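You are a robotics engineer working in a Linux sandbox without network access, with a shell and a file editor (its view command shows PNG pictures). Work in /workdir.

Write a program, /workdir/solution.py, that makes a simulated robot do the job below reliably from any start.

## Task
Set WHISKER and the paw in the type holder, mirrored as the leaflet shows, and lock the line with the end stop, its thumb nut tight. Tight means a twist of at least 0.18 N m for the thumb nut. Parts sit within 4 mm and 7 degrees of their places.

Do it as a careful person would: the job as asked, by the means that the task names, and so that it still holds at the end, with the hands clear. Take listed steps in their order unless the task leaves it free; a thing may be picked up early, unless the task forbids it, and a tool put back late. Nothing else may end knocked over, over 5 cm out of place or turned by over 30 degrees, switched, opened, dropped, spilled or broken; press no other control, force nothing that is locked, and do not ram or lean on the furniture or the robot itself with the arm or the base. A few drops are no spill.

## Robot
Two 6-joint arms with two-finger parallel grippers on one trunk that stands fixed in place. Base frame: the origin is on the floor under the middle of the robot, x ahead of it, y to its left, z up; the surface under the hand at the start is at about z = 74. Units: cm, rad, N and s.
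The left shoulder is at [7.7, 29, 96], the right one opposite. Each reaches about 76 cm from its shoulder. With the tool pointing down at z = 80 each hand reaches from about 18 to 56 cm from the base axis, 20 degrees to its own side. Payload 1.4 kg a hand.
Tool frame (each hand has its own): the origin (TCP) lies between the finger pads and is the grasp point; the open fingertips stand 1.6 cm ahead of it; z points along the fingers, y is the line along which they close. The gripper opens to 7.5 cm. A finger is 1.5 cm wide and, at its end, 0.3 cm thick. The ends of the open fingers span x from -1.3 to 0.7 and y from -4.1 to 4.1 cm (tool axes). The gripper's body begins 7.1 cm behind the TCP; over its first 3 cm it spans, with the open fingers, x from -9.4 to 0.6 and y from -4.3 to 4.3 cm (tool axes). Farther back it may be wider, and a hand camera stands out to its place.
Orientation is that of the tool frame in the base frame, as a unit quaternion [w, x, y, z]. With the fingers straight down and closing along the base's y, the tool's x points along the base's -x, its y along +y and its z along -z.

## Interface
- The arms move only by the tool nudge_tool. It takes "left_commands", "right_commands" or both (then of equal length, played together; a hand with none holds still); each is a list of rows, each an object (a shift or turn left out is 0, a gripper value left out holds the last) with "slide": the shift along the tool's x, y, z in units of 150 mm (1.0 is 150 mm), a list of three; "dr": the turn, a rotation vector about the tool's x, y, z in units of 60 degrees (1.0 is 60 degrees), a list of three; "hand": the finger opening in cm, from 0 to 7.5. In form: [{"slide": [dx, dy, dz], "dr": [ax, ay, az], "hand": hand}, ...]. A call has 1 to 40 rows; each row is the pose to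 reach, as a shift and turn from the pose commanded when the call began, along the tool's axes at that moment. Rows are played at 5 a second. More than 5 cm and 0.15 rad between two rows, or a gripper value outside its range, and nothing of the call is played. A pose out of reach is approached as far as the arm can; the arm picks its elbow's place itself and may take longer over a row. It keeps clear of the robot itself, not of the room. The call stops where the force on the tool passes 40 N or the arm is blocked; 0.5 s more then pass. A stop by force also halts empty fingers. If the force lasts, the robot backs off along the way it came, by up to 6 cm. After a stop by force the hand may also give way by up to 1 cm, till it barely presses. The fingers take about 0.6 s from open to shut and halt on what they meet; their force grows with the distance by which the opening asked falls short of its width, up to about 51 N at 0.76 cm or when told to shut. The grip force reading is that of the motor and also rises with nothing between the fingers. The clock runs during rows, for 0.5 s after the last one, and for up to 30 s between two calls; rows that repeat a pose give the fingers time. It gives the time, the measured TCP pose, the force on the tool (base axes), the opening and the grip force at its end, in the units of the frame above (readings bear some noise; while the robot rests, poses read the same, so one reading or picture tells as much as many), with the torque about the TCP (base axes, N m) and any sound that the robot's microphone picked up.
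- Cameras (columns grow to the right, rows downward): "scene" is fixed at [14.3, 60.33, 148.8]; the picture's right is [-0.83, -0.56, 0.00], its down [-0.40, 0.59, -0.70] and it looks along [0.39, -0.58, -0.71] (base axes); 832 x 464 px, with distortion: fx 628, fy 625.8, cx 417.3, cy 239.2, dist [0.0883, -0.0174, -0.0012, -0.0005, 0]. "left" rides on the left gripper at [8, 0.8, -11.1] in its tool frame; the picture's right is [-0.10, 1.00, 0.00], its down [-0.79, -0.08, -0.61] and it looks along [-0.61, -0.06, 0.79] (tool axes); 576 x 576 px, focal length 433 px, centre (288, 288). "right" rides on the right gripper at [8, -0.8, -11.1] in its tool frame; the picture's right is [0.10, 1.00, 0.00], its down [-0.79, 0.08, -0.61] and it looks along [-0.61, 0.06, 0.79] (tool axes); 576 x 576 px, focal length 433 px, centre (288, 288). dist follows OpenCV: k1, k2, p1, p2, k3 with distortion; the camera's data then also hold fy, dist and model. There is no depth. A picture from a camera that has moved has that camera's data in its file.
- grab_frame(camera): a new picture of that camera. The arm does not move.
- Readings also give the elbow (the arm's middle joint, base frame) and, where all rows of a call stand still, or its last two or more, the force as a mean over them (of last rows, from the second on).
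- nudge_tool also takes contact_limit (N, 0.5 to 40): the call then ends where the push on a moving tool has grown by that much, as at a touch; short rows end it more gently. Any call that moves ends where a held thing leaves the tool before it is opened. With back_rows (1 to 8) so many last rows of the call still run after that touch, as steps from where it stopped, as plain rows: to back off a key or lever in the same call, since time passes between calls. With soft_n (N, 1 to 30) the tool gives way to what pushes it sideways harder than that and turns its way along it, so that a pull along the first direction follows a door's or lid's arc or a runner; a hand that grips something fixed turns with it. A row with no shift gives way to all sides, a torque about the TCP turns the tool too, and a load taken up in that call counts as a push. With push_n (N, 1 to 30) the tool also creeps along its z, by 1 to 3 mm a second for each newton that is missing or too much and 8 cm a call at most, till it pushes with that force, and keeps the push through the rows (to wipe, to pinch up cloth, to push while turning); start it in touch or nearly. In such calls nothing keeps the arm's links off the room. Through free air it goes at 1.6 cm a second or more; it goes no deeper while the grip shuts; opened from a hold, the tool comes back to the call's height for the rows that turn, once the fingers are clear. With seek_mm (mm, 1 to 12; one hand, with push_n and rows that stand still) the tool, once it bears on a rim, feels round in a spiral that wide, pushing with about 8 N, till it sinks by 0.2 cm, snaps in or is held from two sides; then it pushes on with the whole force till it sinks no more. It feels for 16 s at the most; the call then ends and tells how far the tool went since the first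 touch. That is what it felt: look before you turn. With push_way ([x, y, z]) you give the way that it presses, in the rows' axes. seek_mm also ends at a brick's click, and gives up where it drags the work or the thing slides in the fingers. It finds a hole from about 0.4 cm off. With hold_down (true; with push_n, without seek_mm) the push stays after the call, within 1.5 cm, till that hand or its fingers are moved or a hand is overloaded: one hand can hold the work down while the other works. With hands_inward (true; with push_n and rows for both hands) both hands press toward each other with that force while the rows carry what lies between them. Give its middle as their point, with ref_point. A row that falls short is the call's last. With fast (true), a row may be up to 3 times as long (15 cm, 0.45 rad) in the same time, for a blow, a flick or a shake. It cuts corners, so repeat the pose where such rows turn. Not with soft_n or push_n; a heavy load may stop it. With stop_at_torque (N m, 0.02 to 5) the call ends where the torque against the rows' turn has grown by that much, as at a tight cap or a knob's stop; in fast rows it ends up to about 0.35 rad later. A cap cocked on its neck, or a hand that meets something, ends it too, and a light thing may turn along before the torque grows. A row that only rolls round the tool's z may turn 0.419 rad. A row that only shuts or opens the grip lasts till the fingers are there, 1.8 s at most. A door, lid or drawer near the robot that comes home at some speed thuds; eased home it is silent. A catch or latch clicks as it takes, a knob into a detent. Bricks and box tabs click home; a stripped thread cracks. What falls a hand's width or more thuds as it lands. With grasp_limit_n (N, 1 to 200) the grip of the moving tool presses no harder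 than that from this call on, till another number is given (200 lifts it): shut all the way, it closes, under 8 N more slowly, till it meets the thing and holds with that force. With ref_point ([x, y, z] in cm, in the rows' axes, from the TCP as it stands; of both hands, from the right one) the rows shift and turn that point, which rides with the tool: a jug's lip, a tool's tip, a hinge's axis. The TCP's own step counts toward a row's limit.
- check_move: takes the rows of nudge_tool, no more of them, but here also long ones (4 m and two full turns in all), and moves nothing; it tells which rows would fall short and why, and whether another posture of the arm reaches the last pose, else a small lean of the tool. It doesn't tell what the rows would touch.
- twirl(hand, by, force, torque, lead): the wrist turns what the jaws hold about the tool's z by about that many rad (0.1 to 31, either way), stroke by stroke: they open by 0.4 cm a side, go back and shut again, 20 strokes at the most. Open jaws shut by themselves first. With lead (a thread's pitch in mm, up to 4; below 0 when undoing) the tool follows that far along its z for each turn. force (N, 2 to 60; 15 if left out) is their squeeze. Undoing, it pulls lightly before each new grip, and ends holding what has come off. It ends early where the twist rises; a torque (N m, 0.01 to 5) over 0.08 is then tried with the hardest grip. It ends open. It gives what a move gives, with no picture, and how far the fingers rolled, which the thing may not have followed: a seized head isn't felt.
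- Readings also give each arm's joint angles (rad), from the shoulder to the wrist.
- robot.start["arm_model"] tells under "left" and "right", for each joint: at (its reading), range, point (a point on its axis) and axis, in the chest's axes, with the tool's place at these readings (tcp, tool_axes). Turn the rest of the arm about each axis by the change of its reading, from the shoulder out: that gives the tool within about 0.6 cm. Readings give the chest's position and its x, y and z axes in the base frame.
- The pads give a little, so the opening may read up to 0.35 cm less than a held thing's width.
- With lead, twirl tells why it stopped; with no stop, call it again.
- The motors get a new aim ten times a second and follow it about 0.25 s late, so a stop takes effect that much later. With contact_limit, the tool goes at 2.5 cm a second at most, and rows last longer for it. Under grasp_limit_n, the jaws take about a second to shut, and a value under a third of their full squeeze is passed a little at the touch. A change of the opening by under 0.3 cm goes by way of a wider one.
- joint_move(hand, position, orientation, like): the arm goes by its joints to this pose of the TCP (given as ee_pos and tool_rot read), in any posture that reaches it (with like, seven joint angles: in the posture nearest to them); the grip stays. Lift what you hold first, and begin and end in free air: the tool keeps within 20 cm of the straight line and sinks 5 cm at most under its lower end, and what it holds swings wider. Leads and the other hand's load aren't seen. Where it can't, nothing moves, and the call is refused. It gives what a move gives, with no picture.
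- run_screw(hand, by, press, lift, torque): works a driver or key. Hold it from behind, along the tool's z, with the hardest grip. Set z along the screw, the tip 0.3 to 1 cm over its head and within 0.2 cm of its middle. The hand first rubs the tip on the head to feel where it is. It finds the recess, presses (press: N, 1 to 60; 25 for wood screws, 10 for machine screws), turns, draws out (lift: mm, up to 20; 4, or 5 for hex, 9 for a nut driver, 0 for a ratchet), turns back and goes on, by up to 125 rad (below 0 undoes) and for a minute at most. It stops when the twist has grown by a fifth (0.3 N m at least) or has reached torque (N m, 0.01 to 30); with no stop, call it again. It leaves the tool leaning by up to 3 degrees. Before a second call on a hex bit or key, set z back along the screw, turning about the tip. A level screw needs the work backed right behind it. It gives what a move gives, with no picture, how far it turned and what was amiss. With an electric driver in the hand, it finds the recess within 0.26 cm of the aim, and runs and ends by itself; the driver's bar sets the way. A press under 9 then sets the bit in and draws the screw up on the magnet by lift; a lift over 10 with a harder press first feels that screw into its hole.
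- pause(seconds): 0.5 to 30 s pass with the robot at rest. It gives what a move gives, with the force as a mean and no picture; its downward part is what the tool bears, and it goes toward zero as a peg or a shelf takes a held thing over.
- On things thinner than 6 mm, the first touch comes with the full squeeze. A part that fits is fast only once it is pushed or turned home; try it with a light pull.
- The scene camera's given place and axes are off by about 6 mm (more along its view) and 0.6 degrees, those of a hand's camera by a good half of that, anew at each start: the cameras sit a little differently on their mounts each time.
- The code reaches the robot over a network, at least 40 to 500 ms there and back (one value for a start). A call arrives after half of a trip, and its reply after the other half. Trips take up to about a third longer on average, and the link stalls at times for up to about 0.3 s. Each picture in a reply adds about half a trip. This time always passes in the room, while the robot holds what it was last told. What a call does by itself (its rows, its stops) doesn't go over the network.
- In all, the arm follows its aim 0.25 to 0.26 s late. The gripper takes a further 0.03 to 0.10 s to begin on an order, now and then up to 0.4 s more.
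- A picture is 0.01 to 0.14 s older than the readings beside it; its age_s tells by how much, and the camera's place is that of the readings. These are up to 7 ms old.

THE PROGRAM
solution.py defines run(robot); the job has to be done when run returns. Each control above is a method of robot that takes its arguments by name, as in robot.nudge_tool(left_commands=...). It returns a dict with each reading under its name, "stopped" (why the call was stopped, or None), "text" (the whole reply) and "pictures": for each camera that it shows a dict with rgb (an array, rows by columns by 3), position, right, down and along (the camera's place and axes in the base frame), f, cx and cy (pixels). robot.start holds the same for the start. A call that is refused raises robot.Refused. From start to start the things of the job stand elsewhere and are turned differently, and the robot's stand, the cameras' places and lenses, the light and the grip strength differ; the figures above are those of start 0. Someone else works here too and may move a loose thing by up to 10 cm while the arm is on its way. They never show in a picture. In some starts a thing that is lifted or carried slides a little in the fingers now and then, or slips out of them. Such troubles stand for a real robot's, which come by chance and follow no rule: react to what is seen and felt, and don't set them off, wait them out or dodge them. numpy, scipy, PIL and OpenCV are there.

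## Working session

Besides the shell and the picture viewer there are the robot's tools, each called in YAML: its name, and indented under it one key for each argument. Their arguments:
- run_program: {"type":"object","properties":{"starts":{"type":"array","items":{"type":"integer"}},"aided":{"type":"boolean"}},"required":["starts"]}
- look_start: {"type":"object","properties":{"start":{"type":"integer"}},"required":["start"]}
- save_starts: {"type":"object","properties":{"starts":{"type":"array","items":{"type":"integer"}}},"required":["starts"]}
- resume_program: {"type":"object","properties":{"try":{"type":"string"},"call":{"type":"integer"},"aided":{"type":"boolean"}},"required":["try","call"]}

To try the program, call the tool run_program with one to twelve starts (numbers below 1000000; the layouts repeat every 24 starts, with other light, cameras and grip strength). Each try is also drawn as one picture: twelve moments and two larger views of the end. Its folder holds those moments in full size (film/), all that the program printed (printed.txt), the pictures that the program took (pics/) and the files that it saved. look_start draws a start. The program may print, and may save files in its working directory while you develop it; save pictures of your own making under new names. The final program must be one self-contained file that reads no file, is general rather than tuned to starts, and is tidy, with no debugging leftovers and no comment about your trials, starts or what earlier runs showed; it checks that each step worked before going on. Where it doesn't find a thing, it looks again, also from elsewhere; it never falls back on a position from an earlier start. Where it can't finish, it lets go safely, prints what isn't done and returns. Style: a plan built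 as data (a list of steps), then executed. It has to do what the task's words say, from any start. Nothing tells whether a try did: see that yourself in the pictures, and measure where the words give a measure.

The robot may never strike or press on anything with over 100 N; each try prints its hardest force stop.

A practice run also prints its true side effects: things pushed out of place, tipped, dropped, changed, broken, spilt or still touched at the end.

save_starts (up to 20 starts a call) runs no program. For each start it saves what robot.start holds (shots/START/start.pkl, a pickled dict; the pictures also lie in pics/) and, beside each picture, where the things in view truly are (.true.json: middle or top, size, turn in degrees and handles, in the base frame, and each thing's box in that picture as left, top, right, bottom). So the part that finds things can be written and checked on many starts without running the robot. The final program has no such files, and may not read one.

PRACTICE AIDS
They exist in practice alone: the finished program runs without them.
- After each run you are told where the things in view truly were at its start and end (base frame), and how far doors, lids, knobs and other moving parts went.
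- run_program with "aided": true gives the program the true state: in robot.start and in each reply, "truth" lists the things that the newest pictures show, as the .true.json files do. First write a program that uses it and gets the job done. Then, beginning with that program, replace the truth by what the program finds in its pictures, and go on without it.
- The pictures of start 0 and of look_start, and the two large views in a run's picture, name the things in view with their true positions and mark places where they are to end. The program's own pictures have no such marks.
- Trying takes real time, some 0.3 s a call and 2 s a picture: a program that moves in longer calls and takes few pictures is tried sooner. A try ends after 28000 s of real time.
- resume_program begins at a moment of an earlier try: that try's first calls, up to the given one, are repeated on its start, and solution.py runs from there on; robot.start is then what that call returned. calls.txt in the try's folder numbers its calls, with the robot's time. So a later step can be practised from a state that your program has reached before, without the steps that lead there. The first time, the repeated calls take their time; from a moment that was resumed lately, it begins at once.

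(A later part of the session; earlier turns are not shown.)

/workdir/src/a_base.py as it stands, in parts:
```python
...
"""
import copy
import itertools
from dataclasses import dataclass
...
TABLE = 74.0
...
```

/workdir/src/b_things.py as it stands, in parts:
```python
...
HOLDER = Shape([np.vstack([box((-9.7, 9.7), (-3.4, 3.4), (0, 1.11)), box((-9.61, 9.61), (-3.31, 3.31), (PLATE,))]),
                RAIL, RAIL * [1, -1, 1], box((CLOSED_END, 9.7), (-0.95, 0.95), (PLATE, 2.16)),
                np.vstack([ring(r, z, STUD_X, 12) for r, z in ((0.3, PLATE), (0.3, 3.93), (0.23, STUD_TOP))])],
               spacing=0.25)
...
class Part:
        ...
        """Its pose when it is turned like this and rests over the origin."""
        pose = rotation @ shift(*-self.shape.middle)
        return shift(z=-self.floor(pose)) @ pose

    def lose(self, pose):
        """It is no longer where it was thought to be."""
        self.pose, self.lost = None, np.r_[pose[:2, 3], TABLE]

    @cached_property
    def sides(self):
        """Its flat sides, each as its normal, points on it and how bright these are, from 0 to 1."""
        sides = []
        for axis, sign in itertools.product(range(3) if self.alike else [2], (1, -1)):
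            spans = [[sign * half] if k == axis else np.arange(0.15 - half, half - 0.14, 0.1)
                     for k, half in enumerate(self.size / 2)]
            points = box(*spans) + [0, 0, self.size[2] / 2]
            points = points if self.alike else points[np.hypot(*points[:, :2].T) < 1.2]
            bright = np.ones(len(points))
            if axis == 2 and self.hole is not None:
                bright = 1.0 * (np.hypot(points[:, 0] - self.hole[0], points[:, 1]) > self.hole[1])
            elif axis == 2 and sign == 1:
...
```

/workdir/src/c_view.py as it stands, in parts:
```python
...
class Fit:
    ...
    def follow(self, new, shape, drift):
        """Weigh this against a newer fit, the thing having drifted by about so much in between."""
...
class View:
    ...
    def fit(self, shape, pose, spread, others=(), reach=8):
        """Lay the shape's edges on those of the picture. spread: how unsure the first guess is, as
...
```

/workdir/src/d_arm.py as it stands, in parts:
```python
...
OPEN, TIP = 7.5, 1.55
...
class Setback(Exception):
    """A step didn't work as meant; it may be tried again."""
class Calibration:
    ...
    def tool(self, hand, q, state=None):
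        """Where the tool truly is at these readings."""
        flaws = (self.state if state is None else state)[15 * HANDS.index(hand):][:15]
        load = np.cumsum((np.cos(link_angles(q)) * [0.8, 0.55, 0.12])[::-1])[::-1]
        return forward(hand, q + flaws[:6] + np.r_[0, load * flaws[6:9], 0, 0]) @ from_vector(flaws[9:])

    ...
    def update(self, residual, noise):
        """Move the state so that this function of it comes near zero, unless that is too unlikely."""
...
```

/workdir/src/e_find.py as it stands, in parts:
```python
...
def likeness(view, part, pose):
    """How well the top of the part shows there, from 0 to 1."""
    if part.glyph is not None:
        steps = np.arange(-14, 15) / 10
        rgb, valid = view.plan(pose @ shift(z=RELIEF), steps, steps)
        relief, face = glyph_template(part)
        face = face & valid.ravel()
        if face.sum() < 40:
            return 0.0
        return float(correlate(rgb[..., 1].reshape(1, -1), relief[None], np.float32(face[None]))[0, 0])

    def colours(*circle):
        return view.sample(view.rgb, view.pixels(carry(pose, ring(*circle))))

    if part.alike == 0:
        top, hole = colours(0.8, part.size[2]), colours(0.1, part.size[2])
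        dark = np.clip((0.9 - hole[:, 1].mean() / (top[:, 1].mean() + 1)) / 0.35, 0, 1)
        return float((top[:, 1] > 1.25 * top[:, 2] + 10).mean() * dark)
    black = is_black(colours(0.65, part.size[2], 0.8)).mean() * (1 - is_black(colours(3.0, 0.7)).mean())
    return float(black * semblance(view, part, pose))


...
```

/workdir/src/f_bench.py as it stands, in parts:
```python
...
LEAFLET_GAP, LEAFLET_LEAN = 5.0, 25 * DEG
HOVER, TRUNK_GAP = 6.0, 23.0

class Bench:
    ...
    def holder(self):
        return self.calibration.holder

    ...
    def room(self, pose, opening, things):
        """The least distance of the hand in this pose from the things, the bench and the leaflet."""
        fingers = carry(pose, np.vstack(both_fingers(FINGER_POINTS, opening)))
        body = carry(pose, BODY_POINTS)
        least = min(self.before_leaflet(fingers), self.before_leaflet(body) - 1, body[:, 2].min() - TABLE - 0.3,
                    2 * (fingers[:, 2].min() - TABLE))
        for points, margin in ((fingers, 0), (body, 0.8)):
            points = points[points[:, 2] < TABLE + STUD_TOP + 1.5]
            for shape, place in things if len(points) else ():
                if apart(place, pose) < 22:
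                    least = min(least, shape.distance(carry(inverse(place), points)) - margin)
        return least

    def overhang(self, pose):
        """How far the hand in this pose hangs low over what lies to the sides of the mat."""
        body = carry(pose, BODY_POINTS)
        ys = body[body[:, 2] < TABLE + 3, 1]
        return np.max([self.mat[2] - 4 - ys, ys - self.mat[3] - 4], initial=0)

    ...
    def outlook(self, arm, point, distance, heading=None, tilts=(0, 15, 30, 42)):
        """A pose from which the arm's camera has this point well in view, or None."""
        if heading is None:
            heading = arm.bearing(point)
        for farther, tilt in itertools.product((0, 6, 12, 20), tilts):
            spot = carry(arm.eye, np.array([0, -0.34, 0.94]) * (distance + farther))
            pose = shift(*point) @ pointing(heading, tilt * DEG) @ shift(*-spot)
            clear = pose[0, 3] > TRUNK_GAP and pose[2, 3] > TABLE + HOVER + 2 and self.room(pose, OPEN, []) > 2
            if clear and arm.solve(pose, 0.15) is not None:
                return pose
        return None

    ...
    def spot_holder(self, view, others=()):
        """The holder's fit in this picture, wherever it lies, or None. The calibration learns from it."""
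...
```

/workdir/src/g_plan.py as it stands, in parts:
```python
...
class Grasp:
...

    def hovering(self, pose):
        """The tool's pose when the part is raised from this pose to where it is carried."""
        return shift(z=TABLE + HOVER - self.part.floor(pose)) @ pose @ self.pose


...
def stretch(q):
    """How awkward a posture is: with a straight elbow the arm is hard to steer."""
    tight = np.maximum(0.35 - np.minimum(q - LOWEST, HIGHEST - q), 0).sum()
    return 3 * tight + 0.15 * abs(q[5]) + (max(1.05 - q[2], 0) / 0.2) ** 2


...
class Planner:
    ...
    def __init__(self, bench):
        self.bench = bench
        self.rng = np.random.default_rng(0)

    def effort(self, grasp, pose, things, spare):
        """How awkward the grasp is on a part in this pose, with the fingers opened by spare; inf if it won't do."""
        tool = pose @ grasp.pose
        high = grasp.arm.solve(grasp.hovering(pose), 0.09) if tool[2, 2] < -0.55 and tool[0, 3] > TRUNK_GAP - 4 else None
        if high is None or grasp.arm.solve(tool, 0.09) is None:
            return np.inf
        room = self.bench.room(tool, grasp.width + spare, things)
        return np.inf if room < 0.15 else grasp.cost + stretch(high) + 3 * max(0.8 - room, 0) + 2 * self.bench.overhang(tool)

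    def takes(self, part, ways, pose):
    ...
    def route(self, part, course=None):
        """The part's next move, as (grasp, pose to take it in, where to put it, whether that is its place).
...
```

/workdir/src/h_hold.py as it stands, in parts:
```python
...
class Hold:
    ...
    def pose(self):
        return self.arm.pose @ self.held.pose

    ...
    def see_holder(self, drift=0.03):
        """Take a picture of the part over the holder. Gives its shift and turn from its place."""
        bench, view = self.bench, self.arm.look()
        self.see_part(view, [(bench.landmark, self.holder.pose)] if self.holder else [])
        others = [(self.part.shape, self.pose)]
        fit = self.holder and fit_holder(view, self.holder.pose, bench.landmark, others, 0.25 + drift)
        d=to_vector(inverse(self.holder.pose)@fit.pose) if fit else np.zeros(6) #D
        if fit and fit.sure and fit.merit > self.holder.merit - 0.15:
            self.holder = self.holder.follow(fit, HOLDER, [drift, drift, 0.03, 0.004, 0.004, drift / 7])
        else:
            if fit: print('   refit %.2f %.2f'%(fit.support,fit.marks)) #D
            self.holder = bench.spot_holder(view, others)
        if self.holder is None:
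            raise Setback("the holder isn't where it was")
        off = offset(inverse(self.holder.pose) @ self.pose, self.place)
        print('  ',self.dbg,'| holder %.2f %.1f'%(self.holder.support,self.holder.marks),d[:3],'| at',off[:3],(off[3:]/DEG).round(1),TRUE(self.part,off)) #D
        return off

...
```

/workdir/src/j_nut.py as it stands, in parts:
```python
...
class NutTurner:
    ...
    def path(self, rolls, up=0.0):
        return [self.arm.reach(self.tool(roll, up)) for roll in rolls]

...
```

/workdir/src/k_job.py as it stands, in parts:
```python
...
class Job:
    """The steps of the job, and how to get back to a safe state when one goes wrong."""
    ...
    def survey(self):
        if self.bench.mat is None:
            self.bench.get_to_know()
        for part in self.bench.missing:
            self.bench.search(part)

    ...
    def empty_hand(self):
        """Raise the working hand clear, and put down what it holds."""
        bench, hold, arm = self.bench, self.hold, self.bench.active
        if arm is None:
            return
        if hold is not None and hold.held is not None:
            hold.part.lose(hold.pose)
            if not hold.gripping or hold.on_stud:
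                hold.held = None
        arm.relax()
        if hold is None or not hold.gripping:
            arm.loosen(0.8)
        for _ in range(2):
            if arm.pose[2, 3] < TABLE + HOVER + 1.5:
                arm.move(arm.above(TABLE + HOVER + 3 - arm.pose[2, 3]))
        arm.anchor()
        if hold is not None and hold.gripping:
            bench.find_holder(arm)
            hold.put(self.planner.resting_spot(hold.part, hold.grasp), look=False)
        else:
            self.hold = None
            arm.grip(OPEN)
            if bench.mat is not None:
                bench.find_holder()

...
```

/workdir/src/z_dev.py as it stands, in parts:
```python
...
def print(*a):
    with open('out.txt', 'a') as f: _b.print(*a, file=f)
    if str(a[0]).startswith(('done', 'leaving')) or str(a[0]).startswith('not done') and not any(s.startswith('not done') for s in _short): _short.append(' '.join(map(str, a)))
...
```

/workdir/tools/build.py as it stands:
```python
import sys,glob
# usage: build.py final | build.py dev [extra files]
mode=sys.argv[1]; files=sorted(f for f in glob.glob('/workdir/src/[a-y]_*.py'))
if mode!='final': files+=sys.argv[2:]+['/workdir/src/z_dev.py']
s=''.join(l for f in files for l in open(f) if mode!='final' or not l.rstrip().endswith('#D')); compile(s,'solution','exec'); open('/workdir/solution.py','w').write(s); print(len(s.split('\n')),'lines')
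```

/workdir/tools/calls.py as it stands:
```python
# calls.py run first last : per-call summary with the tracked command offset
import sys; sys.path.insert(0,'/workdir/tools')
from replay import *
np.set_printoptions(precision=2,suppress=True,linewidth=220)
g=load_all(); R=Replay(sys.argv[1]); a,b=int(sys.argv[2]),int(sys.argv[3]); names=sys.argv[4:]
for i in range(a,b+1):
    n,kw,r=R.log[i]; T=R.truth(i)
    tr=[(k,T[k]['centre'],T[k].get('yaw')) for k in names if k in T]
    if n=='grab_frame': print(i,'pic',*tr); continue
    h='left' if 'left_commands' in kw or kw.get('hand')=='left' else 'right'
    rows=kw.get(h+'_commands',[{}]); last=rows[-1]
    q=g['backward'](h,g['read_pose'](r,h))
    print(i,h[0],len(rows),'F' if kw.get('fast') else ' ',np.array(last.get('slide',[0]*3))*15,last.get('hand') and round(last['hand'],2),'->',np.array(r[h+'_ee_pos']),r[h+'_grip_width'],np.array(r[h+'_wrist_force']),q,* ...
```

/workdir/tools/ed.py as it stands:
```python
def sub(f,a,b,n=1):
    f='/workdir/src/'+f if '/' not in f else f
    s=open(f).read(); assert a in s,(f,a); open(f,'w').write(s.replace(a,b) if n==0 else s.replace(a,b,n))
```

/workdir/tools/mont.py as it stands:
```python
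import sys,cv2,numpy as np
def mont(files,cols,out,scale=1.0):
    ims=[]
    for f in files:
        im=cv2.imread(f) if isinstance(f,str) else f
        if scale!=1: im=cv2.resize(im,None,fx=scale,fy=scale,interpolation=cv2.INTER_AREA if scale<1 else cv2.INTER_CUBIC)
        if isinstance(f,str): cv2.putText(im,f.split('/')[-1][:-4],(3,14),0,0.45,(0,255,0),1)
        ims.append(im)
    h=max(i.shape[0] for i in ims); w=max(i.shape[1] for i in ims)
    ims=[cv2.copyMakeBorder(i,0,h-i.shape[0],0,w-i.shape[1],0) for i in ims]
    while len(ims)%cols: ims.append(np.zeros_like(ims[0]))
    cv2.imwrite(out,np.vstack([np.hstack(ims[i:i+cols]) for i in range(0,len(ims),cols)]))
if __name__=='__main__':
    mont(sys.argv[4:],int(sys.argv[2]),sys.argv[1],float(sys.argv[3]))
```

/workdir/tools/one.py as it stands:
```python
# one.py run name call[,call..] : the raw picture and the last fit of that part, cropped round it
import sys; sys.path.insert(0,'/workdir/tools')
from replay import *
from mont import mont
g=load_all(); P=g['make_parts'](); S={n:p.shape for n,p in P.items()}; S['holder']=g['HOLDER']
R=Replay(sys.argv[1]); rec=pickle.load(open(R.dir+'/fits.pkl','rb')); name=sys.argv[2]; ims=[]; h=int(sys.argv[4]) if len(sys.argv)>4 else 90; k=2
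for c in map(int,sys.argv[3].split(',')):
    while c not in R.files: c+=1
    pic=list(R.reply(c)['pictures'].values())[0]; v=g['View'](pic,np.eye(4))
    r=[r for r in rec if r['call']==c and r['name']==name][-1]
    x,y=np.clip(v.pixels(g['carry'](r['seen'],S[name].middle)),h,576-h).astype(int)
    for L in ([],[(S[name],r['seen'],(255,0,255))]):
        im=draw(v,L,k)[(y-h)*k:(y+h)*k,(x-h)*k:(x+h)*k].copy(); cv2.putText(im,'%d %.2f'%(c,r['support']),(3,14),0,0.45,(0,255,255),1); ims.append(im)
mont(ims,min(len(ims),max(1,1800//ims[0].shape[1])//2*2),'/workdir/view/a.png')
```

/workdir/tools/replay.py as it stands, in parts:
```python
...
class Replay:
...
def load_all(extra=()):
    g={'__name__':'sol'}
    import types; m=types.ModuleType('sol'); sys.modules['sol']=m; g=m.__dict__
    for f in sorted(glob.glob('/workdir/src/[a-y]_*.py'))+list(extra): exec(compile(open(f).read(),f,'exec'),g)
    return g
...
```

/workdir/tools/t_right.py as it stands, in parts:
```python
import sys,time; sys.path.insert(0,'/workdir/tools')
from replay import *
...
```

View /workdir/view/a.png

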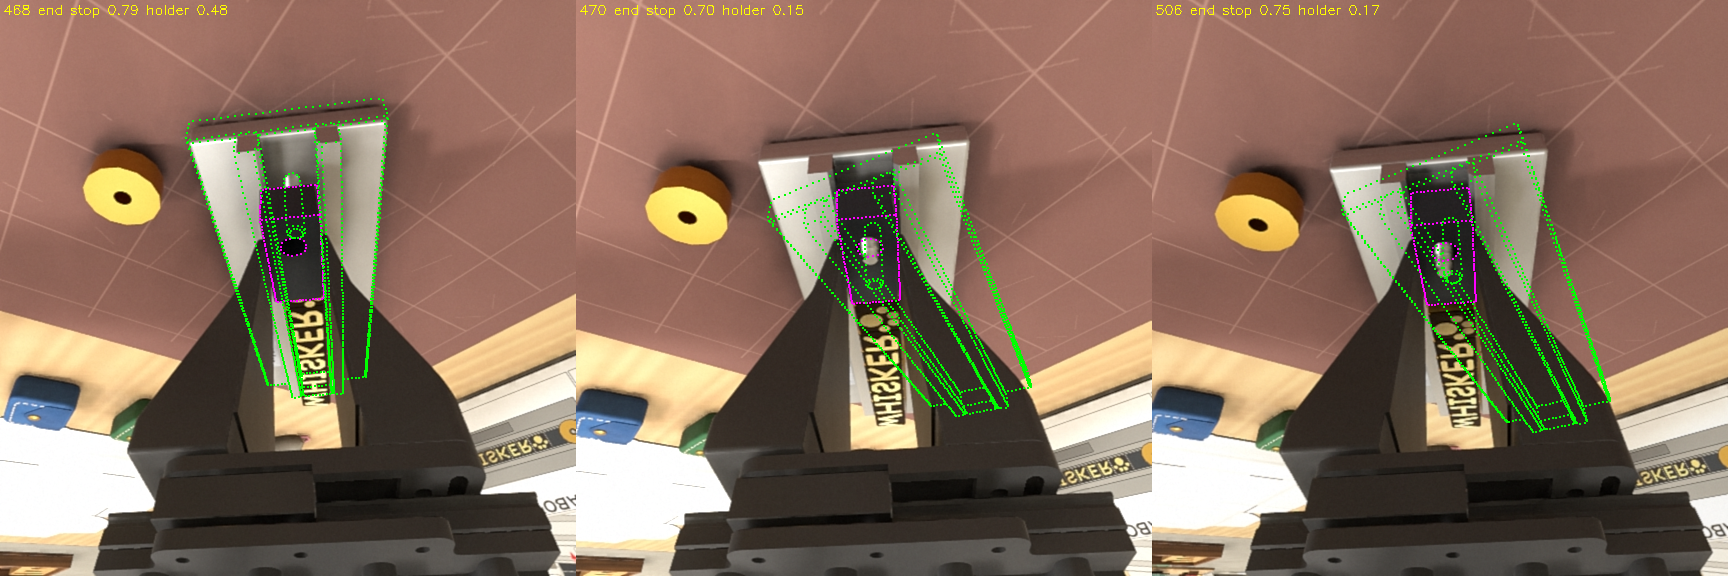

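```bash
cd /workdir && grep -n -B4 -A8 "isn't where" runs/039_start57/out.txt | cut -c1-170; cat > /tmp/e2.py <<'E'
import sys; sys.path.insert(0,'/workdir/tools')
from ed import sub
sub('f_bench.py','HOVER, TRUNK_GAP = 6.0, 23.0','HOVER, TRUNK_RADIUS = 6.0, 15.0')
sub('f_bench.py','from the things, the bench and the leaflet."""','from the things, the bench, the leaflet and the trunk."""')
sub('f_bench.py','''                    2 * (fingers[:, 2].min() - TABLE))''','''                    2 * (fingers[:, 2].min() - TABLE), np.hypot(*body[:, :2].T).min() - TRUNK_RADIUS)''')
sub('f_bench.py','''            clear = pose[0, 3] > TRUNK_GAP and pose[2, 3] > TABLE + HOVER + 2 and self.room(pose, OPEN, []) > 2
''','''            clear = pose[2, 3] > TABLE + HOVER + 2 and self.room(pose, OPEN, []) > 2
''')
sub('g_plan.py',' if tool[2, 2] < -0.55 and tool[0, 3] > TRUNK_GAP - 4 else None',' if tool[2, 2] < -0.55 else None')
sub('g_plan.py','''        return np.inf if room < 0.15 else grasp.cost + stretch(high) + 3 * max(0.8 - room, 0) + 2 * self.bench.overhang(tool)
''','''        if room < 0.15:
            return np.inf
        cramped = 3 * max(0.8 - room, 0) + 2 * self.bench.overhang(tool)
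        return grasp.cost + stretch(high) + cramped + 0.6 * self.mishaps[grasp.kind] ** 2
''')
sub('g_plan.py','''        self.rng = np.random.default_rng(0)
''','''        self.rng = np.random.default_rng(0)
        self.mishaps = collections.Counter()
''')
sub('g_plan.py','''    def hovering(self, pose):''','''    @cached_property
    def kind(self):
        return self.part.name, self.arm.hand, *self.pose[:3, [0, 2]].round(2).ravel()

    def hovering(self, pose):''')
sub('a_base.py','import copy\n','import collections\nimport copy\n')
sub('k_job.py','''        if hold is not None and hold.held is not None:
            hold.part.lose(hold.pose)
''','''        if hold is not None:
            self.planner.mishaps[hold.grasp.kind] += 1
        if hold is not None and hold.held is not None:
            hold.part.lose(hold.pose)
''')
sub('h_hold.py','''        if fit and fit.sure and fit.merit > self.holder.merit - 0.15:
            self.holder = self.holder.follow(fit, HOLDER, [drift, drift, 0.03, 0.004, 0.004, drift / 7])
        else:
            if fit: print('   refit %.2f %.2f'%(fit.support,fit.marks)) #D
            self.holder = bench.spot_holder(view, others)
        if self.holder is None:
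            raise Setback("the holder isn't where it was")
''','''        anew = None
        if not (fit and fit.sure and fit.merit > self.holder.merit - 0.15):
            if fit: print('   refit %.2f %.2f'%(fit.support,fit.marks)) #D
            anew = bench.spot_holder(view, others)
            if anew is None and not (fit and fit.merit > max(0.42, self.holder.merit - 0.22)):
                raise Setback("the holder isn't where it was")
        self.holder = anew or self.holder.follow(fit, HOLDER, [drift, drift, 0.03, 0.004, 0.004, drift / 7])
''')
E
python3 /tmp/e2.py && grep -n TRUNK src/*.py && cat tools/t_right.py | head -30; grep -h -A1 "refit" runs/03[4-9]*/out.txt | grep -v '^--' | cut -c1-150 | head -70
```

```text
209-  near thumb nut 0.79 1.00 [0.03 0.09 0.33] 0.0 z 74.43
210-@431 fetch thumb nut t=751
211-route thumb nut 0.3 n 0 left tilt 0 skew 0 q 0 [44.7   1.03] True
212-  near thumb nut 0.00 0.00 [0. 0. 0.] 0.0 z 74.00
213:put the thumb nut on the stud: the thumb nut isn't where it was
214-SETBACK
215-@433 put the thumb nut on the stud t=755
216-@439 fetch thumb nut t=763
217-route thumb nut 0.2 n 0 left tilt 0 skew 0 q 0 [44.22  1.47] True
218-  near thumb nut 0.91 1.00 [0.12 0.06 0.1 ] 0.0 z 74.10
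219-  near thumb nut 0.92 1.00 [ 0.26  0.02 -0.11] -0.0 z 73.99
220-  down [0.05 0.05 0.02] q2 1.12
221-   hold 0.91 0.62 [-0.08 -0.03 -0.04] 0.4
src/f_bench.py:6:HOVER, TRUNK_RADIUS = 6.0, 15.0
src/f_bench.py:59:                    2 * (fingers[:, 2].min() - TABLE), np.hypot(*body[:, :2].T).min() - TRUNK_RADIUS)
import sys,time; sys.path.insert(0,'/workdir/tools')
from replay import *
np.set_printoptions(precision=2,suppress=True,linewidth=220)
g=load_all(); globals().update({k:v for k,v in g.items() if not k.startswith('__')})
R=Replay('037_start59'); job=Job(R); b=job.bench; job.survey(); rng=np.random.default_rng(1)
for i in range(14):
    part=b.parts[['I','W','end stop','thumb nut'][i%4]]; old=part.pose
    spot=next(job.planner.free_spots(part,[b.holder])); side=CUBE[rng.integers(24)]
    while lean_of(side)<1: side=CUBE[rng.integers(24)]
    part.pose=spot@part.resting(side); t0=time.time()
    try:
        for n in range(5):
            if not part.fallen: break
            part.pose=job.planner.righting(part)[2]
    except Setback as e: print(e,part.pose[:2,3])
    print('  %.1fs'%(time.time()-t0)); part.pose=old
   refit 0.51 2.38
   hold 0.78 0.62 [ 0.   -0.01 -0.01] 0.1 | holder 0.53 2.3 [ 0.03 -0.07  0.09] | at [-0.17  0.16  4.56] [ 1.2 -2.   0.7] | err [0.05 0.06 0.16]
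   refit 0.46 2.85
   hold 0.88 0.62 [ 0.03  0.   -0.03] 0.2 | holder 0.59 2.6 [ 0.02 -0.08 -0.01] | at [-0.43  0.06  3.25] [ 0.6  2.4 -0.5] | err [ 0.06 -0.05 -0.05]
   refit 0.48 2.55
   hold 0.92 0.62 [ 0.03 -0.   -0.03] 0.2 | holder 0.49 2.8 [-0.02 -0.13 -0.09] | at [-0.01  0.1   2.6 ] [-0.9 -2.7  0.7] | err [ 0.13  0.04 -0.1 ]
   refit 0.38 2.47
   no holder 0.42 2.54 0.49
   refit 0.45 2.69
   no holder 0.46 2.56 0.45
   refit 0.43 2.69
   no holder 0.45 2.55 0.49
   refit 0.40 2.84
   hold 0.87 0.62 [ 0.01 -0.01 -0.01] 0.1 | holder 0.50 2.8 [-0.04 -0.17  0.02] | at [0.01 0.19 2.11] [-1.2 -0.4  0.6] | err [ 0.14  0.13 -0.19]
   refit 0.40 2.40
   no holder 0.46 2.72 0.47
   refit 0.45 2.59
   hold 0.91 0.60 [ 0.01 -0.    0.02] 0.5 | holder 0.53 2.5 [-0.02  0.07 -0.07] | at [ 0.07 -0.01  2.4 ] [-0.1 -0.2 -0.5] | err [ 0.2  -0.07 -0.1 ]
   refit 0.47 2.55
   hold 0.88 0.59 [-0.04 -0.    0.03] 0.1 | holder 0.48 2.7 [-0.04 -0.19 -0.02] | at [0.01 0.14 2.12] [-1.1 -1.5  0.4] | err [ 0.22  0.01 -0.18]
   refit 0.42 2.22
   no holder 0.46 2.65 0.44
   refit 0.60 3.01
   hold 0.88 0.51 [-0.   -0.03  0.01] 0.1 | holder 0.62 3.0 [-0.19  0.13  0.09] | at [ 0.34 -0.18  4.57] [-0.3 -0.5  0.1] | err [0.04 0.02 0.07]
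```

```bash
cd /workdir && python3 tools/one.py 039_start57 'thumb nut' 431,433,441 110; python3 tools/calls.py 039_start57 431 434 'thumb nut'
```

```text
431 pic ('thumb nut', [44.5, 1.1, 74.8], 59.0)
432 l 15   [-0.63  0.83 -0.37] 7.5 -> [45.13  1.47 82.92] 7.47 [-9.2  7.1 -1.3] [ 0.71  0.92  1.08  1.1   1.53 -1.5 ] ('thumb nut', [44.5, 1.1, 74.8], 59.0) 
433 pic ('thumb nut', [44.5, 1.1, 74.8], 59.0)
434 l 2   [-0.04  0.35 -1.06] None -> [45.05  1.55 83.01] 7.47 [ 0.  -0.1 -0.1] [ 0.7   0.92  1.08  1.12  1.52 -1.51] ('thumb nut', [44.5, 1.1, 74.8], 59.0) 
```

View /workdir/view/a.png

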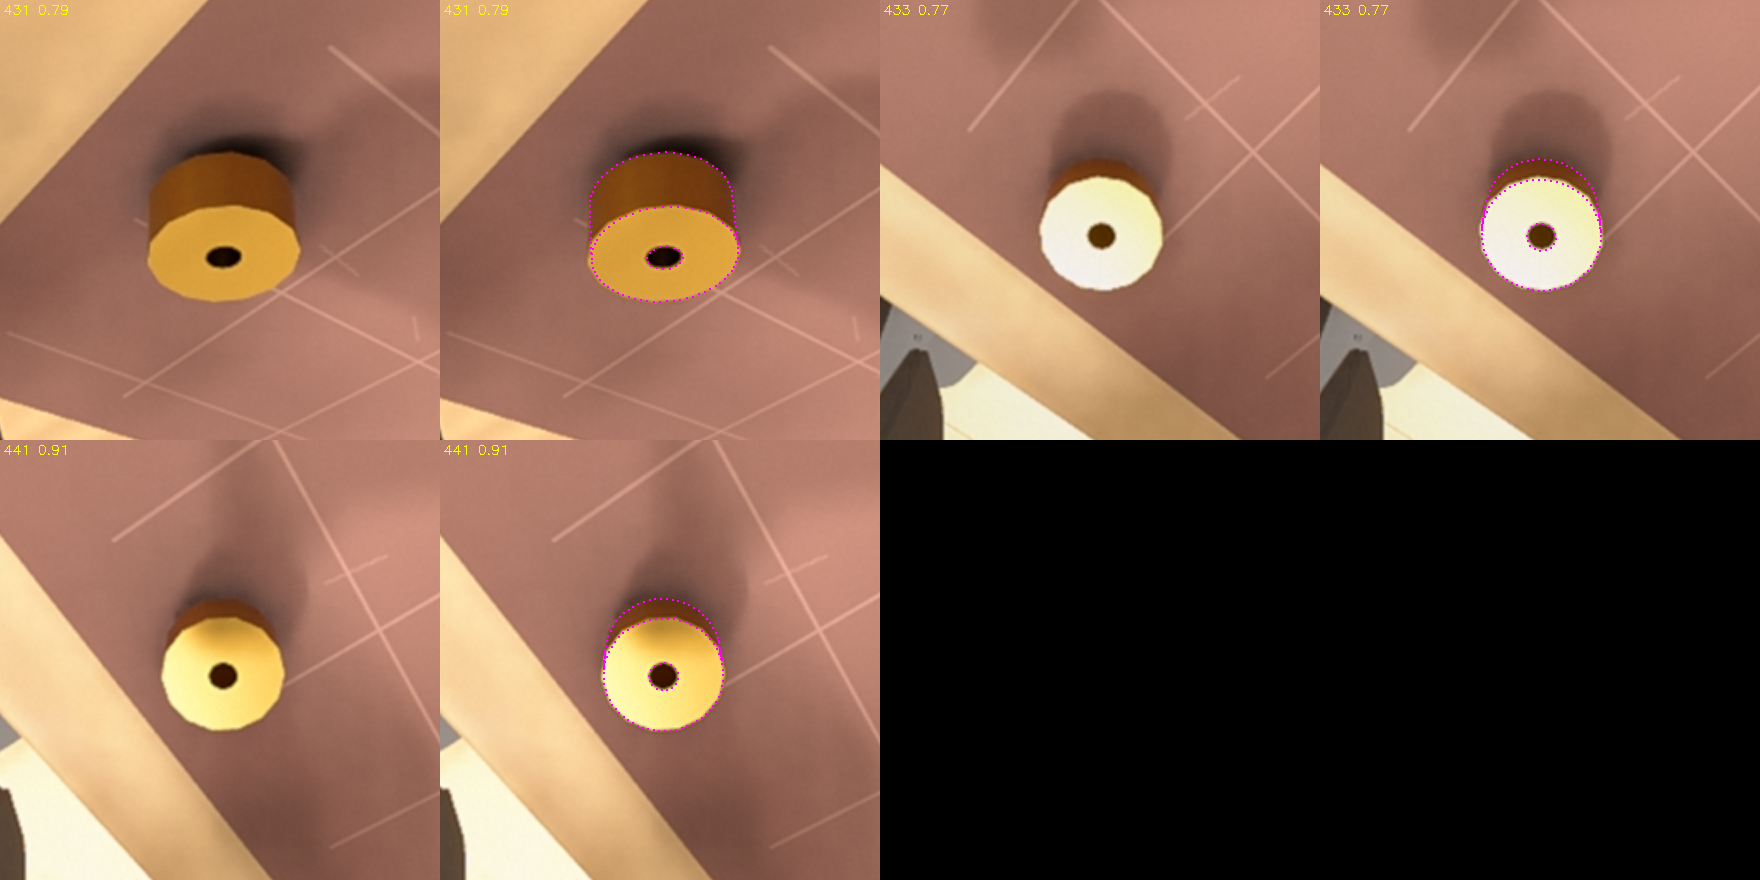

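```bash
cd /workdir && cat > /tmp/e3.py <<'E'
import sys; sys.path.insert(0,'/workdir/tools')
from ed import sub
sub('e_find.py','''        return float((top[:, 1] > 1.25 * top[:, 2] + 10).mean() * dark)''','''        brass_or_glare = top[:, 1] > np.minimum(1.25 * top[:, 2] + 10, 215)
        return float(brass_or_glare.mean() * dark)''')
E
python3 /tmp/e3.py && python3 tools/build.py dev && python3 - <<'E'
import sys,time; sys.path.insert(0,'/workdir/tools')
from replay import *
np.set_printoptions(precision=2,suppress=True,linewidth=220)
g=load_all(); globals().update({k:v for k,v in g.items() if not k.startswith('__')})
R=Replay('039_start50'); job=Job(R); b=job.bench; job.survey()
for p in b.parts.values(): job.planner.route(p)
E
```

```text
2287 lines
vote -0.56 mat [ 25.    58.25 -19.25  25.25] missing []
route W 5.8 n 26 left tilt 0 skew 0 q -90 [44.77 18.91] [28.52 -0.87]
route H 0.4 n 0 right tilt 0 skew 0 q 0 [ 35.29 -14.62] True
route I 2.4 n 0 right tilt 15 skew 0 q -180 [35.31  9.93] True
route S 2.2 n 0 right tilt 15 skew 0 q -180 [ 31.31 -13.35] True
route K 1.5 n 0 right tilt 0 skew 0 q 0 [25.65  5.79] True
route E 7.7 n 38 left tilt 0 skew 0 q 90 [38.03 20.3 ] [34.21  6.01]
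route R 9.7 n 50 left tilt 15 skew 0 q -180 [55.95 20.81] [ 38.34 -10.58]
route paw 3.1 n 0 right tilt 0 skew 0 q 0 [36.75  2.22] True
route end stop 8.6 n 34 left tilt 0 skew 0 q -90 [27.98 23.77] [29.21 -1.88]
Traceback (most recent call last):
  File "<stdin>", line 6, in <module>
  File "/workdir/src/g_plan.py", line 167, in route
    raise Setback(f"no arm can bring the {part.name} to its place")
sol.Setback: no arm can bring the thumb nut to its place
```

run_program:
  starts: [60,61,62,63,64,65]

```text
start 60: the program ran to its end; ended at 1096 s after 523 calls; force stops 0; side effects: none; picture: runs/040_start60/film.png
truly, at the start (base frame, cm): type holder middle [50.1, -0.9, 76.0], turned 82.0 degrees; brass w type middle [41.1, 28.0, 75.1], turned -110.0 degrees; brass h type middle [47.5, 27.1, 75.1], turned -128.0 degrees; brass i type middle [29.6, -7.6, 75.1], turned 113.0 degrees; brass s type middle [58.7, -1.4, 75.1], turned -170.0 degrees; brass k type middle [40.4, 9.9, 75.1], turned 52.0 degrees; brass e type middle [40.7, 5.5, 75.1], turned 75.0 degrees; brass r type middle [45.9, 33.8, 75.1], turned -29.0 degrees; brass paw type middle [35.6, 13.2, 75.1], turned -174.0 degrees; end stop middle [48.9, 16.2, 74.7], turned -118.0 degrees; thumb nut middle [28.2, -2.1, 74.8], turned -154.0 degrees; collar middle [30.3, -22.8, 74.8], turned 110.0 degrees; black leather ring middle [39.8, 39.0, 74.6], turned -90.0 degrees; purse middle [38.1, -22.8, 74.9], turned -86.0 degrees; steel pommel middle [47.3, 38.5, 74.6], turned -90.0 degrees; key case middle [45.4, -22.8, 74.9], turned -95.0 degrees
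truly, at the end (base frame, cm): type holder middle [41.8, -2.3, 76.0], turned 41.0 degrees; brass w type middle [47.2, 2.4, 76.3], turned 41.0 degrees; brass h type middle [45.7, 1.1, 76.3], turned 41.0 degrees; brass i type middle [44.7, 0.2, 76.3], turned 41.0 degrees; brass s type middle [43.8, -0.6, 76.3], turned -139.0 degrees; brass k type middle [42.6, -1.6, 76.3], turned 41.0 degrees; brass e type middle [41.5, -2.5, 76.3], turned 41.0 degrees; brass r type middle [40.4, -3.4, 76.3], turned 41.0 degrees; brass paw type middle [39.1, -4.6, 76.3], turned 41.0 degrees; end stop middle [36.7, -6.7, 75.9], turned 41.0 degrees; thumb nut middle [36.0, -7.3, 77.4], turned -176.0 degrees; order box right front ear middle [33.0, -37.7, 74.1], turned to -0.0 degrees (shut 90.0, open 0.0); black leather ring middle [32.3, 45.5, 74.6], turned -90.0 degrees; order box right side middle [33.0, -48.9, 74.1], turned to 0.0 degrees (shut 90.0, open 0.0); beige leather ring middle [33.8, 52.0, 74.6], turned -90.0 degrees; black leather ring middle [39.8, 39.0, 74.6], turned -90.0 degrees
truly, parts that move: order box right front ear turns from 90 (shut) to 0 (open) degrees: -0 at the start, -0 to -0 on the way, -0 at the end; order box right side turns from 90 (shut) to 0 (open) degrees: 0 at the start, 0 to 0 on the way, 0 at the end; order box inner wall turns from 90 (shut) to 0 (open) degrees: -0 at the start, -0 to -0 on the way, -0 at the end
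158 the hand doesn't come to rest at the S; 215 the K isn't where it was; 225 the K isn't where it was; done: the line is set and locked

start 61: the program ran to its end; ended at 1157 s after 511 calls; force stops 0; side effects: none; picture: runs/040_start61/film.png
truly, at the start (base frame, cm): type holder middle [51.8, 15.3, 76.0], turned -22.0 degrees; brass w type middle [40.1, 25.2, 75.1], turned 126.0 degrees; brass h type middle [34.4, 27.0, 75.1], turned -40.0 degrees; brass i type middle [32.3, 22.1, 75.1], turned 23.0 degrees; brass s type middle [47.7, 3.3, 75.1], turned -59.0 degrees; brass k type middle [60.3, 36.5, 75.1], turned -56.0 degrees; brass e type middle [33.6, -4.4, 75.1], turned -50.0 degrees; brass r type middle [62.2, 40.3, 75.1], turned 112.0 degrees; brass paw type middle [32.7, 4.2, 75.1], turned -92.0 degrees; end stop middle [40.4, 1.8, 74.7], turned -13.0 degrees; thumb nut middle [45.9, 33.2, 74.8], turned -133.0 degrees; collar middle [35.3, -12.8, 74.8], turned 110.0 degrees; purse middle [43.1, -12.8, 74.9], turned -86.0 degrees; key case middle [50.4, -12.8, 74.9], turned -95.0 degrees; order box right front ear middle [38.0, -27.7, 74.1], turned to -0.0 degrees (shut 90.0, open 0.0); order box inner wall middle [49.8, -21.9, 74.1], turned to -0.0 degrees (shut 90.0, open 0.0)
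truly, at the end (base frame, cm): type holder middle [43.8, 32.2, 76.0], turned -57.0 degrees; brass w type middle [47.7, 26.1, 76.3], turned -57.0 degrees; brass h type middle [46.6, 27.7, 76.3], turned -57.0 degrees; brass i type middle [45.9, 28.9, 76.3], turned 123.0 degrees; brass s type middle [45.2, 30.0, 76.3], turned -57.0 degrees; brass k type middle [44.4, 31.2, 76.3], turned -57.0 degrees; brass e type middle [43.6, 32.4, 76.3], turned -57.0 degrees; brass r type middle [42.8, 33.7, 76.3], turned -55.0 degrees; brass paw type middle [41.8, 35.2, 76.3], turned -57.0 degrees; end stop middle [40.1, 37.9, 75.9], turned -57.0 degrees; thumb nut middle [39.6, 38.6, 77.4], turned -132.0 degrees; order box right side middle [38.0, -38.9, 74.1], turned to 0.0 degrees (shut 90.0, open 0.0); order box right back ear middle [38.0, -50.0, 74.1], turned to 0.0 degrees (shut 90.0, open 0.0); order box right front ear middle [38.0, -27.7, 74.1], turned to -0.0 degrees (shut 90.0, open 0.0); black leather ring middle [44.8, 49.0, 74.6], turned -90.0 degrees; order box middle [49.8, -38.9, 74.1], turned 180.0 degrees
truly, parts that move: order box right front ear turns from 90 (shut) to 0 (open) degrees: -0 at the start, -0 to -0 on the way, -0 at the end; order box inner wall turns from 90 (shut) to 0 (open) degrees: -0 at the start, -0 to -0 on the way, -0 at the end; order box right side turns from 90 (shut) to 0 (open) degrees: 0 at the start, 0 to 0 on the way, 0 at the end; order box back wall turns from 90 (shut) to 0 (open) degrees: -0 at the start, -0 to -0 on the way, -0 at the end; order box right back ear turns from 90 (shut) to 0 (open) degrees: 0 at the start, 0 to 0 on the way, 0 at the end
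done: the line is set and locked

start 62: the program ran to its end; ended at 1265 s after 528 calls; force stops 0; side effects: none; picture: runs/040_start62/film.png
truly, at the start (base frame, cm): type holder middle [61.2, 17.9, 76.0], turned -93.0 degrees; brass w type middle [47.2, 12.7, 75.1], turned -69.0 degrees; brass h type middle [64.2, 1.6, 75.1], turned 110.0 degrees; brass i type middle [45.6, -6.5, 75.1], turned 175.0 degrees; brass s type middle [45.7, -11.9, 75.1], turned -72.0 degrees; brass k type middle [42.6, 16.4, 75.1], turned -19.0 degrees; brass e type middle [41.8, 3.3, 75.1], turned 64.0 degrees; brass r type middle [53.3, 32.6, 75.1], turned 147.0 degrees; brass paw type middle [68.1, 15.6, 75.1], turned -38.0 degrees; end stop middle [52.1, 12.8, 74.7], turned 86.0 degrees; thumb nut middle [50.1, 3.8, 74.8], turned -175.0 degrees; collar middle [40.3, -17.8, 74.8], turned 110.0 degrees; purse middle [48.1, -17.8, 74.9], turned -86.0 degrees; key case middle [55.4, -17.8, 74.9], turned -95.0 degrees; order box right front ear middle [43.0, -32.7, 74.1], turned to -0.0 degrees (shut 90.0, open 0.0); order box inner wall middle [54.8, -26.9, 74.1], turned to -0.0 degrees (shut 90.0, open 0.0)
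truly, at the end (base frame, cm): type holder middle [43.6, 25.0, 76.0], turned -50.0 degrees; brass w type middle [48.2, 19.4, 76.3], turned -50.0 degrees; brass h type middle [46.9, 20.9, 76.3], turned 130.0 degrees; brass i type middle [46.1, 22.0, 76.3], turned 130.0 degrees; brass s type middle [45.2, 23.0, 76.3], turned -50.0 degrees; brass k type middle [44.3, 24.1, 76.3], turned -50.0 degrees; brass e type middle [43.4, 25.3, 76.3], turned -50.0 degrees; brass r type middle [42.5, 26.3, 76.3], turned -50.0 degrees; brass paw type middle [41.3, 27.7, 76.3], turned -50.0 degrees; end stop middle [39.2, 30.2, 75.9], turned -50.0 degrees; thumb nut middle [38.6, 30.8, 77.4], turned 104.0 degrees; order box right side middle [43.0, -43.9, 74.1], turned to 0.0 degrees (shut 90.0, open 0.0); order box right front ear middle [43.0, -32.7, 74.1], turned to -0.0 degrees (shut 90.0, open 0.0); black leather ring middle [42.3, 50.5, 74.6], turned -90.0 degrees; order box right back ear middle [43.0, -55.0, 74.1], turned to 0.0 degrees (shut 90.0, open 0.0); beige leather ring middle [43.8, 57.0, 74.6], turned -90.0 degrees
truly, parts that move: order box right front ear turns from 90 (shut) to 0 (open) degrees: -0 at the start, -0 to -0 on the way, -0 at the end; order box inner wall turns from 90 (shut) to 0 (open) degrees: -0 at the start, -0 to -0 on the way, -0 at the end; order box right side turns from 90 (shut) to 0 (open) degrees: 0 at the start, 0 to 0 on the way, 0 at the end; order box right back ear turns from 90 (shut) to 0 (open) degrees: 0 at the start, 0 to 0 on the way, 0 at the end
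done: the line is set and locked

start 63: the program ran to its end; ended at 1479 s after 648 calls; force stops 0; side effects: none; picture: runs/040_start63/film.png
truly, at the start (base frame, cm): type holder middle [59.5, -13.0, 76.0], turned -82.0 degrees; brass w type middle [62.6, 11.2, 75.1], turned 74.0 degrees; brass h type middle [37.7, -12.3, 75.1], turned 119.0 degrees; brass i type middle [45.3, 15.1, 75.1], turned -13.0 degrees; brass s type middle [52.1, -22.2, 75.1], turned -175.0 degrees; brass k type middle [49.2, 4.3, 75.1], turned 105.0 degrees; brass e type middle [54.1, 20.5, 75.1], turned 77.0 degrees; brass r type middle [70.4, 17.8, 75.1], turned -124.0 degrees; brass paw type middle [38.5, -3.0, 75.1], turned 65.0 degrees; end stop middle [41.1, 5.2, 74.7], turned -2.0 degrees; thumb nut middle [55.6, 2.8, 74.8], turned 153.0 degrees; beige leather ring middle [43.8, 42.0, 74.6], turned -90.0 degrees; black leather ring middle [42.3, 35.5, 74.6], turned -90.0 degrees; brown leather ring middle [43.8, 52.0, 74.6], turned -90.0 degrees; collar middle [40.3, -32.8, 74.8], turned 110.0 degrees; red leather ring middle [49.8, 35.5, 74.6], turned -90.0 degrees
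truly, at the end (base frame, cm): type holder middle [45.6, -0.4, 76.0], turned -51.0 degrees; brass w type middle [50.2, -6.0, 76.3], turned -51.0 degrees; brass h type middle [49.0, -4.5, 76.3], turned -51.0 degrees; brass i type middle [48.1, -3.4, 76.3], turned -51.0 degrees; brass s type middle [47.3, -2.5, 76.3], turned -51.0 degrees; brass k type middle [46.3, -1.3, 76.3], turned -51.0 degrees; brass e type middle [45.4, -0.2, 76.3], turned -51.0 degrees; brass r type middle [44.6, 0.9, 76.3], turned -51.0 degrees; brass paw type middle [43.5, 2.3, 76.3], turned -51.0 degrees; end stop middle [41.4, 4.8, 75.9], turned -52.0 degrees; thumb nut middle [40.8, 5.5, 77.4], turned 109.0 degrees; collar middle [40.3, -32.8, 74.8], turned 110.0 degrees; order box right front ear middle [43.0, -47.7, 74.1], turned to -0.0 degrees (shut 90.0, open 0.0); purse middle [48.1, -32.8, 74.9], turned -86.0 degrees; order box right side middle [43.0, -58.9, 74.1], turned to 0.0 degrees (shut 90.0, open 0.0); red leather ring middle [49.8, 35.5, 74.6], turned -90.0 degrees
truly, parts that move: order box inner wall turns from 90 (shut) to 0 (open) degrees: -0 at the start, -0 to -0 on the way, -0 at the end; order box wall top turns from 90 (shut) to 0 (open) degrees: -0 at the start, -0 to -0 on the way, -0 at the end; order box front wall turns from 90 (shut) to 0 (open) degrees: -0 at the start, -0 to -0 on the way, -0 at the end; order box right front ear turns from 90 (shut) to 0 (open) degrees: -0 at the start, -0 to -0 on the way, -0 at the end; order box right side turns from 90 (shut) to 0 (open) degrees: 0 at the start, 0 to 0 on the way, 0 at the end
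138 the W isn't where it was; 215 the holder isn't where it was; 232 the I isn't where it was; 328 the E isn't where it was; 372 the R isn't where it was; 495 the left arm can't reach a pose; done: the line is set and locked

start 64: the program ran to its end; ended at 419 s after 242 calls; force stops 0; side effects: none; picture: runs/040_start64/film.png
truly, at the start (base frame, cm): type holder middle [41.4, 28.4, 76.0], turned 43.0 degrees; brass w type middle [50.1, 41.2, 75.1], turned 125.0 degrees; brass h type middle [46.6, -6.0, 75.1], turned 20.0 degrees; brass i type middle [44.0, 16.7, 75.1], turned -157.0 degrees; brass s type middle [27.4, 12.5, 75.1], turned 166.0 degrees; brass k type middle [28.4, 17.7, 75.1], turned 17.0 degrees; brass e type middle [48.1, -2.4, 75.1], turned 81.0 degrees; brass r type middle [56.4, 39.4, 75.1], turned -27.0 degrees; brass paw type middle [52.9, 12.6, 75.1], turned 121.0 degrees; end stop middle [32.3, 5.5, 74.7], turned 0.0 degrees; thumb nut middle [28.1, -2.2, 74.8], turned -32.0 degrees; collar middle [30.3, -12.8, 74.8], turned 110.0 degrees; purse middle [38.1, -12.8, 74.9], turned -86.0 degrees; key case middle [45.4, -12.8, 74.9], turned -95.0 degrees; order box right front ear middle [33.0, -27.7, 74.1], turned to -0.0 degrees (shut 90.0, open 0.0); order box inner wall middle [44.8, -21.9, 74.1], turned to -0.0 degrees (shut 90.0, open 0.0)
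truly, at the end (base frame, cm): type holder middle [41.4, 28.4, 76.0], turned 43.0 degrees; brass w type middle [46.6, 33.3, 76.3], turned 43.0 degrees; brass h type middle [45.3, 32.0, 76.3], turned 43.0 degrees; brass i type middle [44.0, 30.8, 76.3], turned -137.0 degrees; brass s type middle [27.4, 12.5, 75.1], turned 166.0 degrees; brass k type middle [28.4, 17.7, 75.1], turned 17.0 degrees; brass e type middle [48.1, -2.4, 75.1], turned 81.0 degrees; brass paw type middle [52.9, 12.6, 75.1], turned 121.0 degrees; order box right side middle [33.0, -38.9, 74.1], turned to 0.0 degrees (shut 90.0, open 0.0); order box right back ear middle [33.0, -50.0, 74.1], turned to 0.0 degrees (shut 90.0, open 0.0); order box right front ear middle [33.0, -27.7, 74.1], turned to -0.0 degrees (shut 90.0, open 0.0); black leather ring middle [39.8, 49.0, 74.6], turned -90.0 degrees; order box middle [44.8, -38.9, 74.1], turned 180.0 degrees; order box back wall middle [44.8, -50.1, 74.1], turned to -0.0 degrees (shut 90.0, open 0.0); order box front wall middle [44.8, -27.7, 74.1], turned to -0.0 degrees (shut 90.0, open 0.0); order box right lid wing middle [33.9, -61.2, 74.1], turned to 0.0 degrees (shut 90.0, open 0.0)
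truly, parts that move: order box right front ear turns from 90 (shut) to 0 (open) degrees: -0 at the start, -0 to -0 on the way, -0 at the end; order box inner wall turns from 90 (shut) to 0 (open) degrees: -0 at the start, -0 to -0 on the way, -0 at the end; order box right lid wing turns from 90 (shut) to 0 (open) degrees: 0 at the start, 0 to 0 on the way, 0 at the end; order box right side turns from 90 (shut) to 0 (open) degrees: 0 at the start, 0 to 0 on the way, 0 at the end; order box right back ear turns from 90 (shut) to 0 (open) degrees: 0 at the start, 0 to 0 on the way, 0 at the end; order box front wall turns from 90 (shut) to 0 (open) degrees: -0 at the start, -0 to -0 on the way, -0 at the end; order box back wall turns from 90 (shut) to 0 (open) degrees: -0 at the start, -0 to -0 on the way, -0 at the end
144 the left arm fell short of a pose; 156 the left arm fell short of a pose; 168 the left arm fell short of a pose; 178 the left arm fell short of a pose; 187 the left arm fell short of a pose; 196 the left arm fell short of a pose; 207 the left arm fell short of a pose; 217 the left arm fell short of a pose; 228 the left arm fell short of a pose; not done: set the S type

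start 65: the program ran to its end; ended at 1075 s after 524 calls; force stops 0; side effects: none; picture: runs/040_start65/film.png
truly, at the start (base frame, cm): type holder middle [45.1, 2.9, 76.0], turned 168.0 degrees; brass w type middle [45.3, 26.8, 75.1], turned 89.0 degrees; brass h type middle [46.1, 17.3, 75.1], turned 88.0 degrees; brass i type middle [39.0, 24.7, 75.1], turned 168.0 degrees; brass s type middle [60.1, -0.7, 75.1], turned -14.0 degrees; brass k type middle [35.9, 39.9, 75.1], turned -73.0 degrees; brass e type middle [57.3, 11.7, 75.1], turned 32.0 degrees; brass r type middle [39.6, 15.1, 75.1], turned -7.0 degrees; brass paw type middle [61.0, 3.8, 75.1], turned -64.0 degrees; end stop middle [62.4, 20.0, 74.7], turned -174.0 degrees; thumb nut middle [51.2, -9.4, 74.8], turned -33.0 degrees; collar middle [35.3, -17.8, 74.8], turned 110.0 degrees; purse middle [43.1, -17.8, 74.9], turned -86.0 degrees; key case middle [50.4, -17.8, 74.9], turned -95.0 degrees; order box right front ear middle [38.0, -32.7, 74.1], turned to -0.0 degrees (shut 90.0, open 0.0); order box inner wall middle [49.8, -26.9, 74.1], turned to -0.0 degrees (shut 90.0, open 0.0)
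truly, at the end (base frame, cm): type holder middle [37.0, -0.3, 76.0], turned 113.0 degrees; brass w type middle [34.2, 6.3, 76.3], turned 113.0 degrees; brass h type middle [35.0, 4.5, 76.3], turned 113.0 degrees; brass i type middle [35.5, 3.2, 76.3], turned 113.0 degrees; brass s type middle [36.0, 2.1, 76.3], turned -67.0 degrees; brass k type middle [36.6, 0.7, 76.3], turned 113.0 degrees; brass e type middle [37.1, -0.7, 76.3], turned 112.0 degrees; brass r type middle [37.7, -2.0, 76.3], turned 112.0 degrees; brass paw type middle [38.4, -3.6, 76.3], turned 112.0 degrees; end stop middle [39.7, -6.8, 75.9], turned 113.0 degrees; thumb nut middle [40.0, -7.4, 77.4], turned 50.0 degrees; order box right side middle [38.0, -43.9, 74.1], turned to 0.0 degrees (shut 90.0, open 0.0); order box right front ear middle [38.0, -32.7, 74.1], turned to -0.0 degrees (shut 90.0, open 0.0); black leather ring middle [44.8, 44.0, 74.6], turned -90.0 degrees; order box right back ear middle [38.0, -55.0, 74.1], turned to 0.0 degrees (shut 90.0, open 0.0); red leather ring middle [44.8, 50.5, 74.6], turned -90.0 degrees
truly, parts that move: order box right front ear turns from 90 (shut) to 0 (open) degrees: -0 at the start, -0 to -0 on the way, -0 at the end; order box inner wall turns from 90 (shut) to 0 (open) degrees: -0 at the start, -0 to -0 on the way, -0 at the end; order box right side turns from 90 (shut) to 0 (open) degrees: 0 at the start, 0 to 0 on the way, 0 at the end; order box front wall turns from 90 (shut) to 0 (open) degrees: -0 at the start, -0 to -0 on the way, -0 at the end; order box back wall turns from 90 (shut) to 0 (open) degrees: -0 at the start, -0 to -0 on the way, -0 at the end; order box wall top turns from 90 (shut) to 0 (open) degrees: -0 at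 the start, -0 to -0 on the way, -0 at the end; order box right back ear turns from 90 (shut) to 0 (open) degrees: 0 at the start, 0 to 0 on the way, 0 at the end
done: the line is set and locked
```

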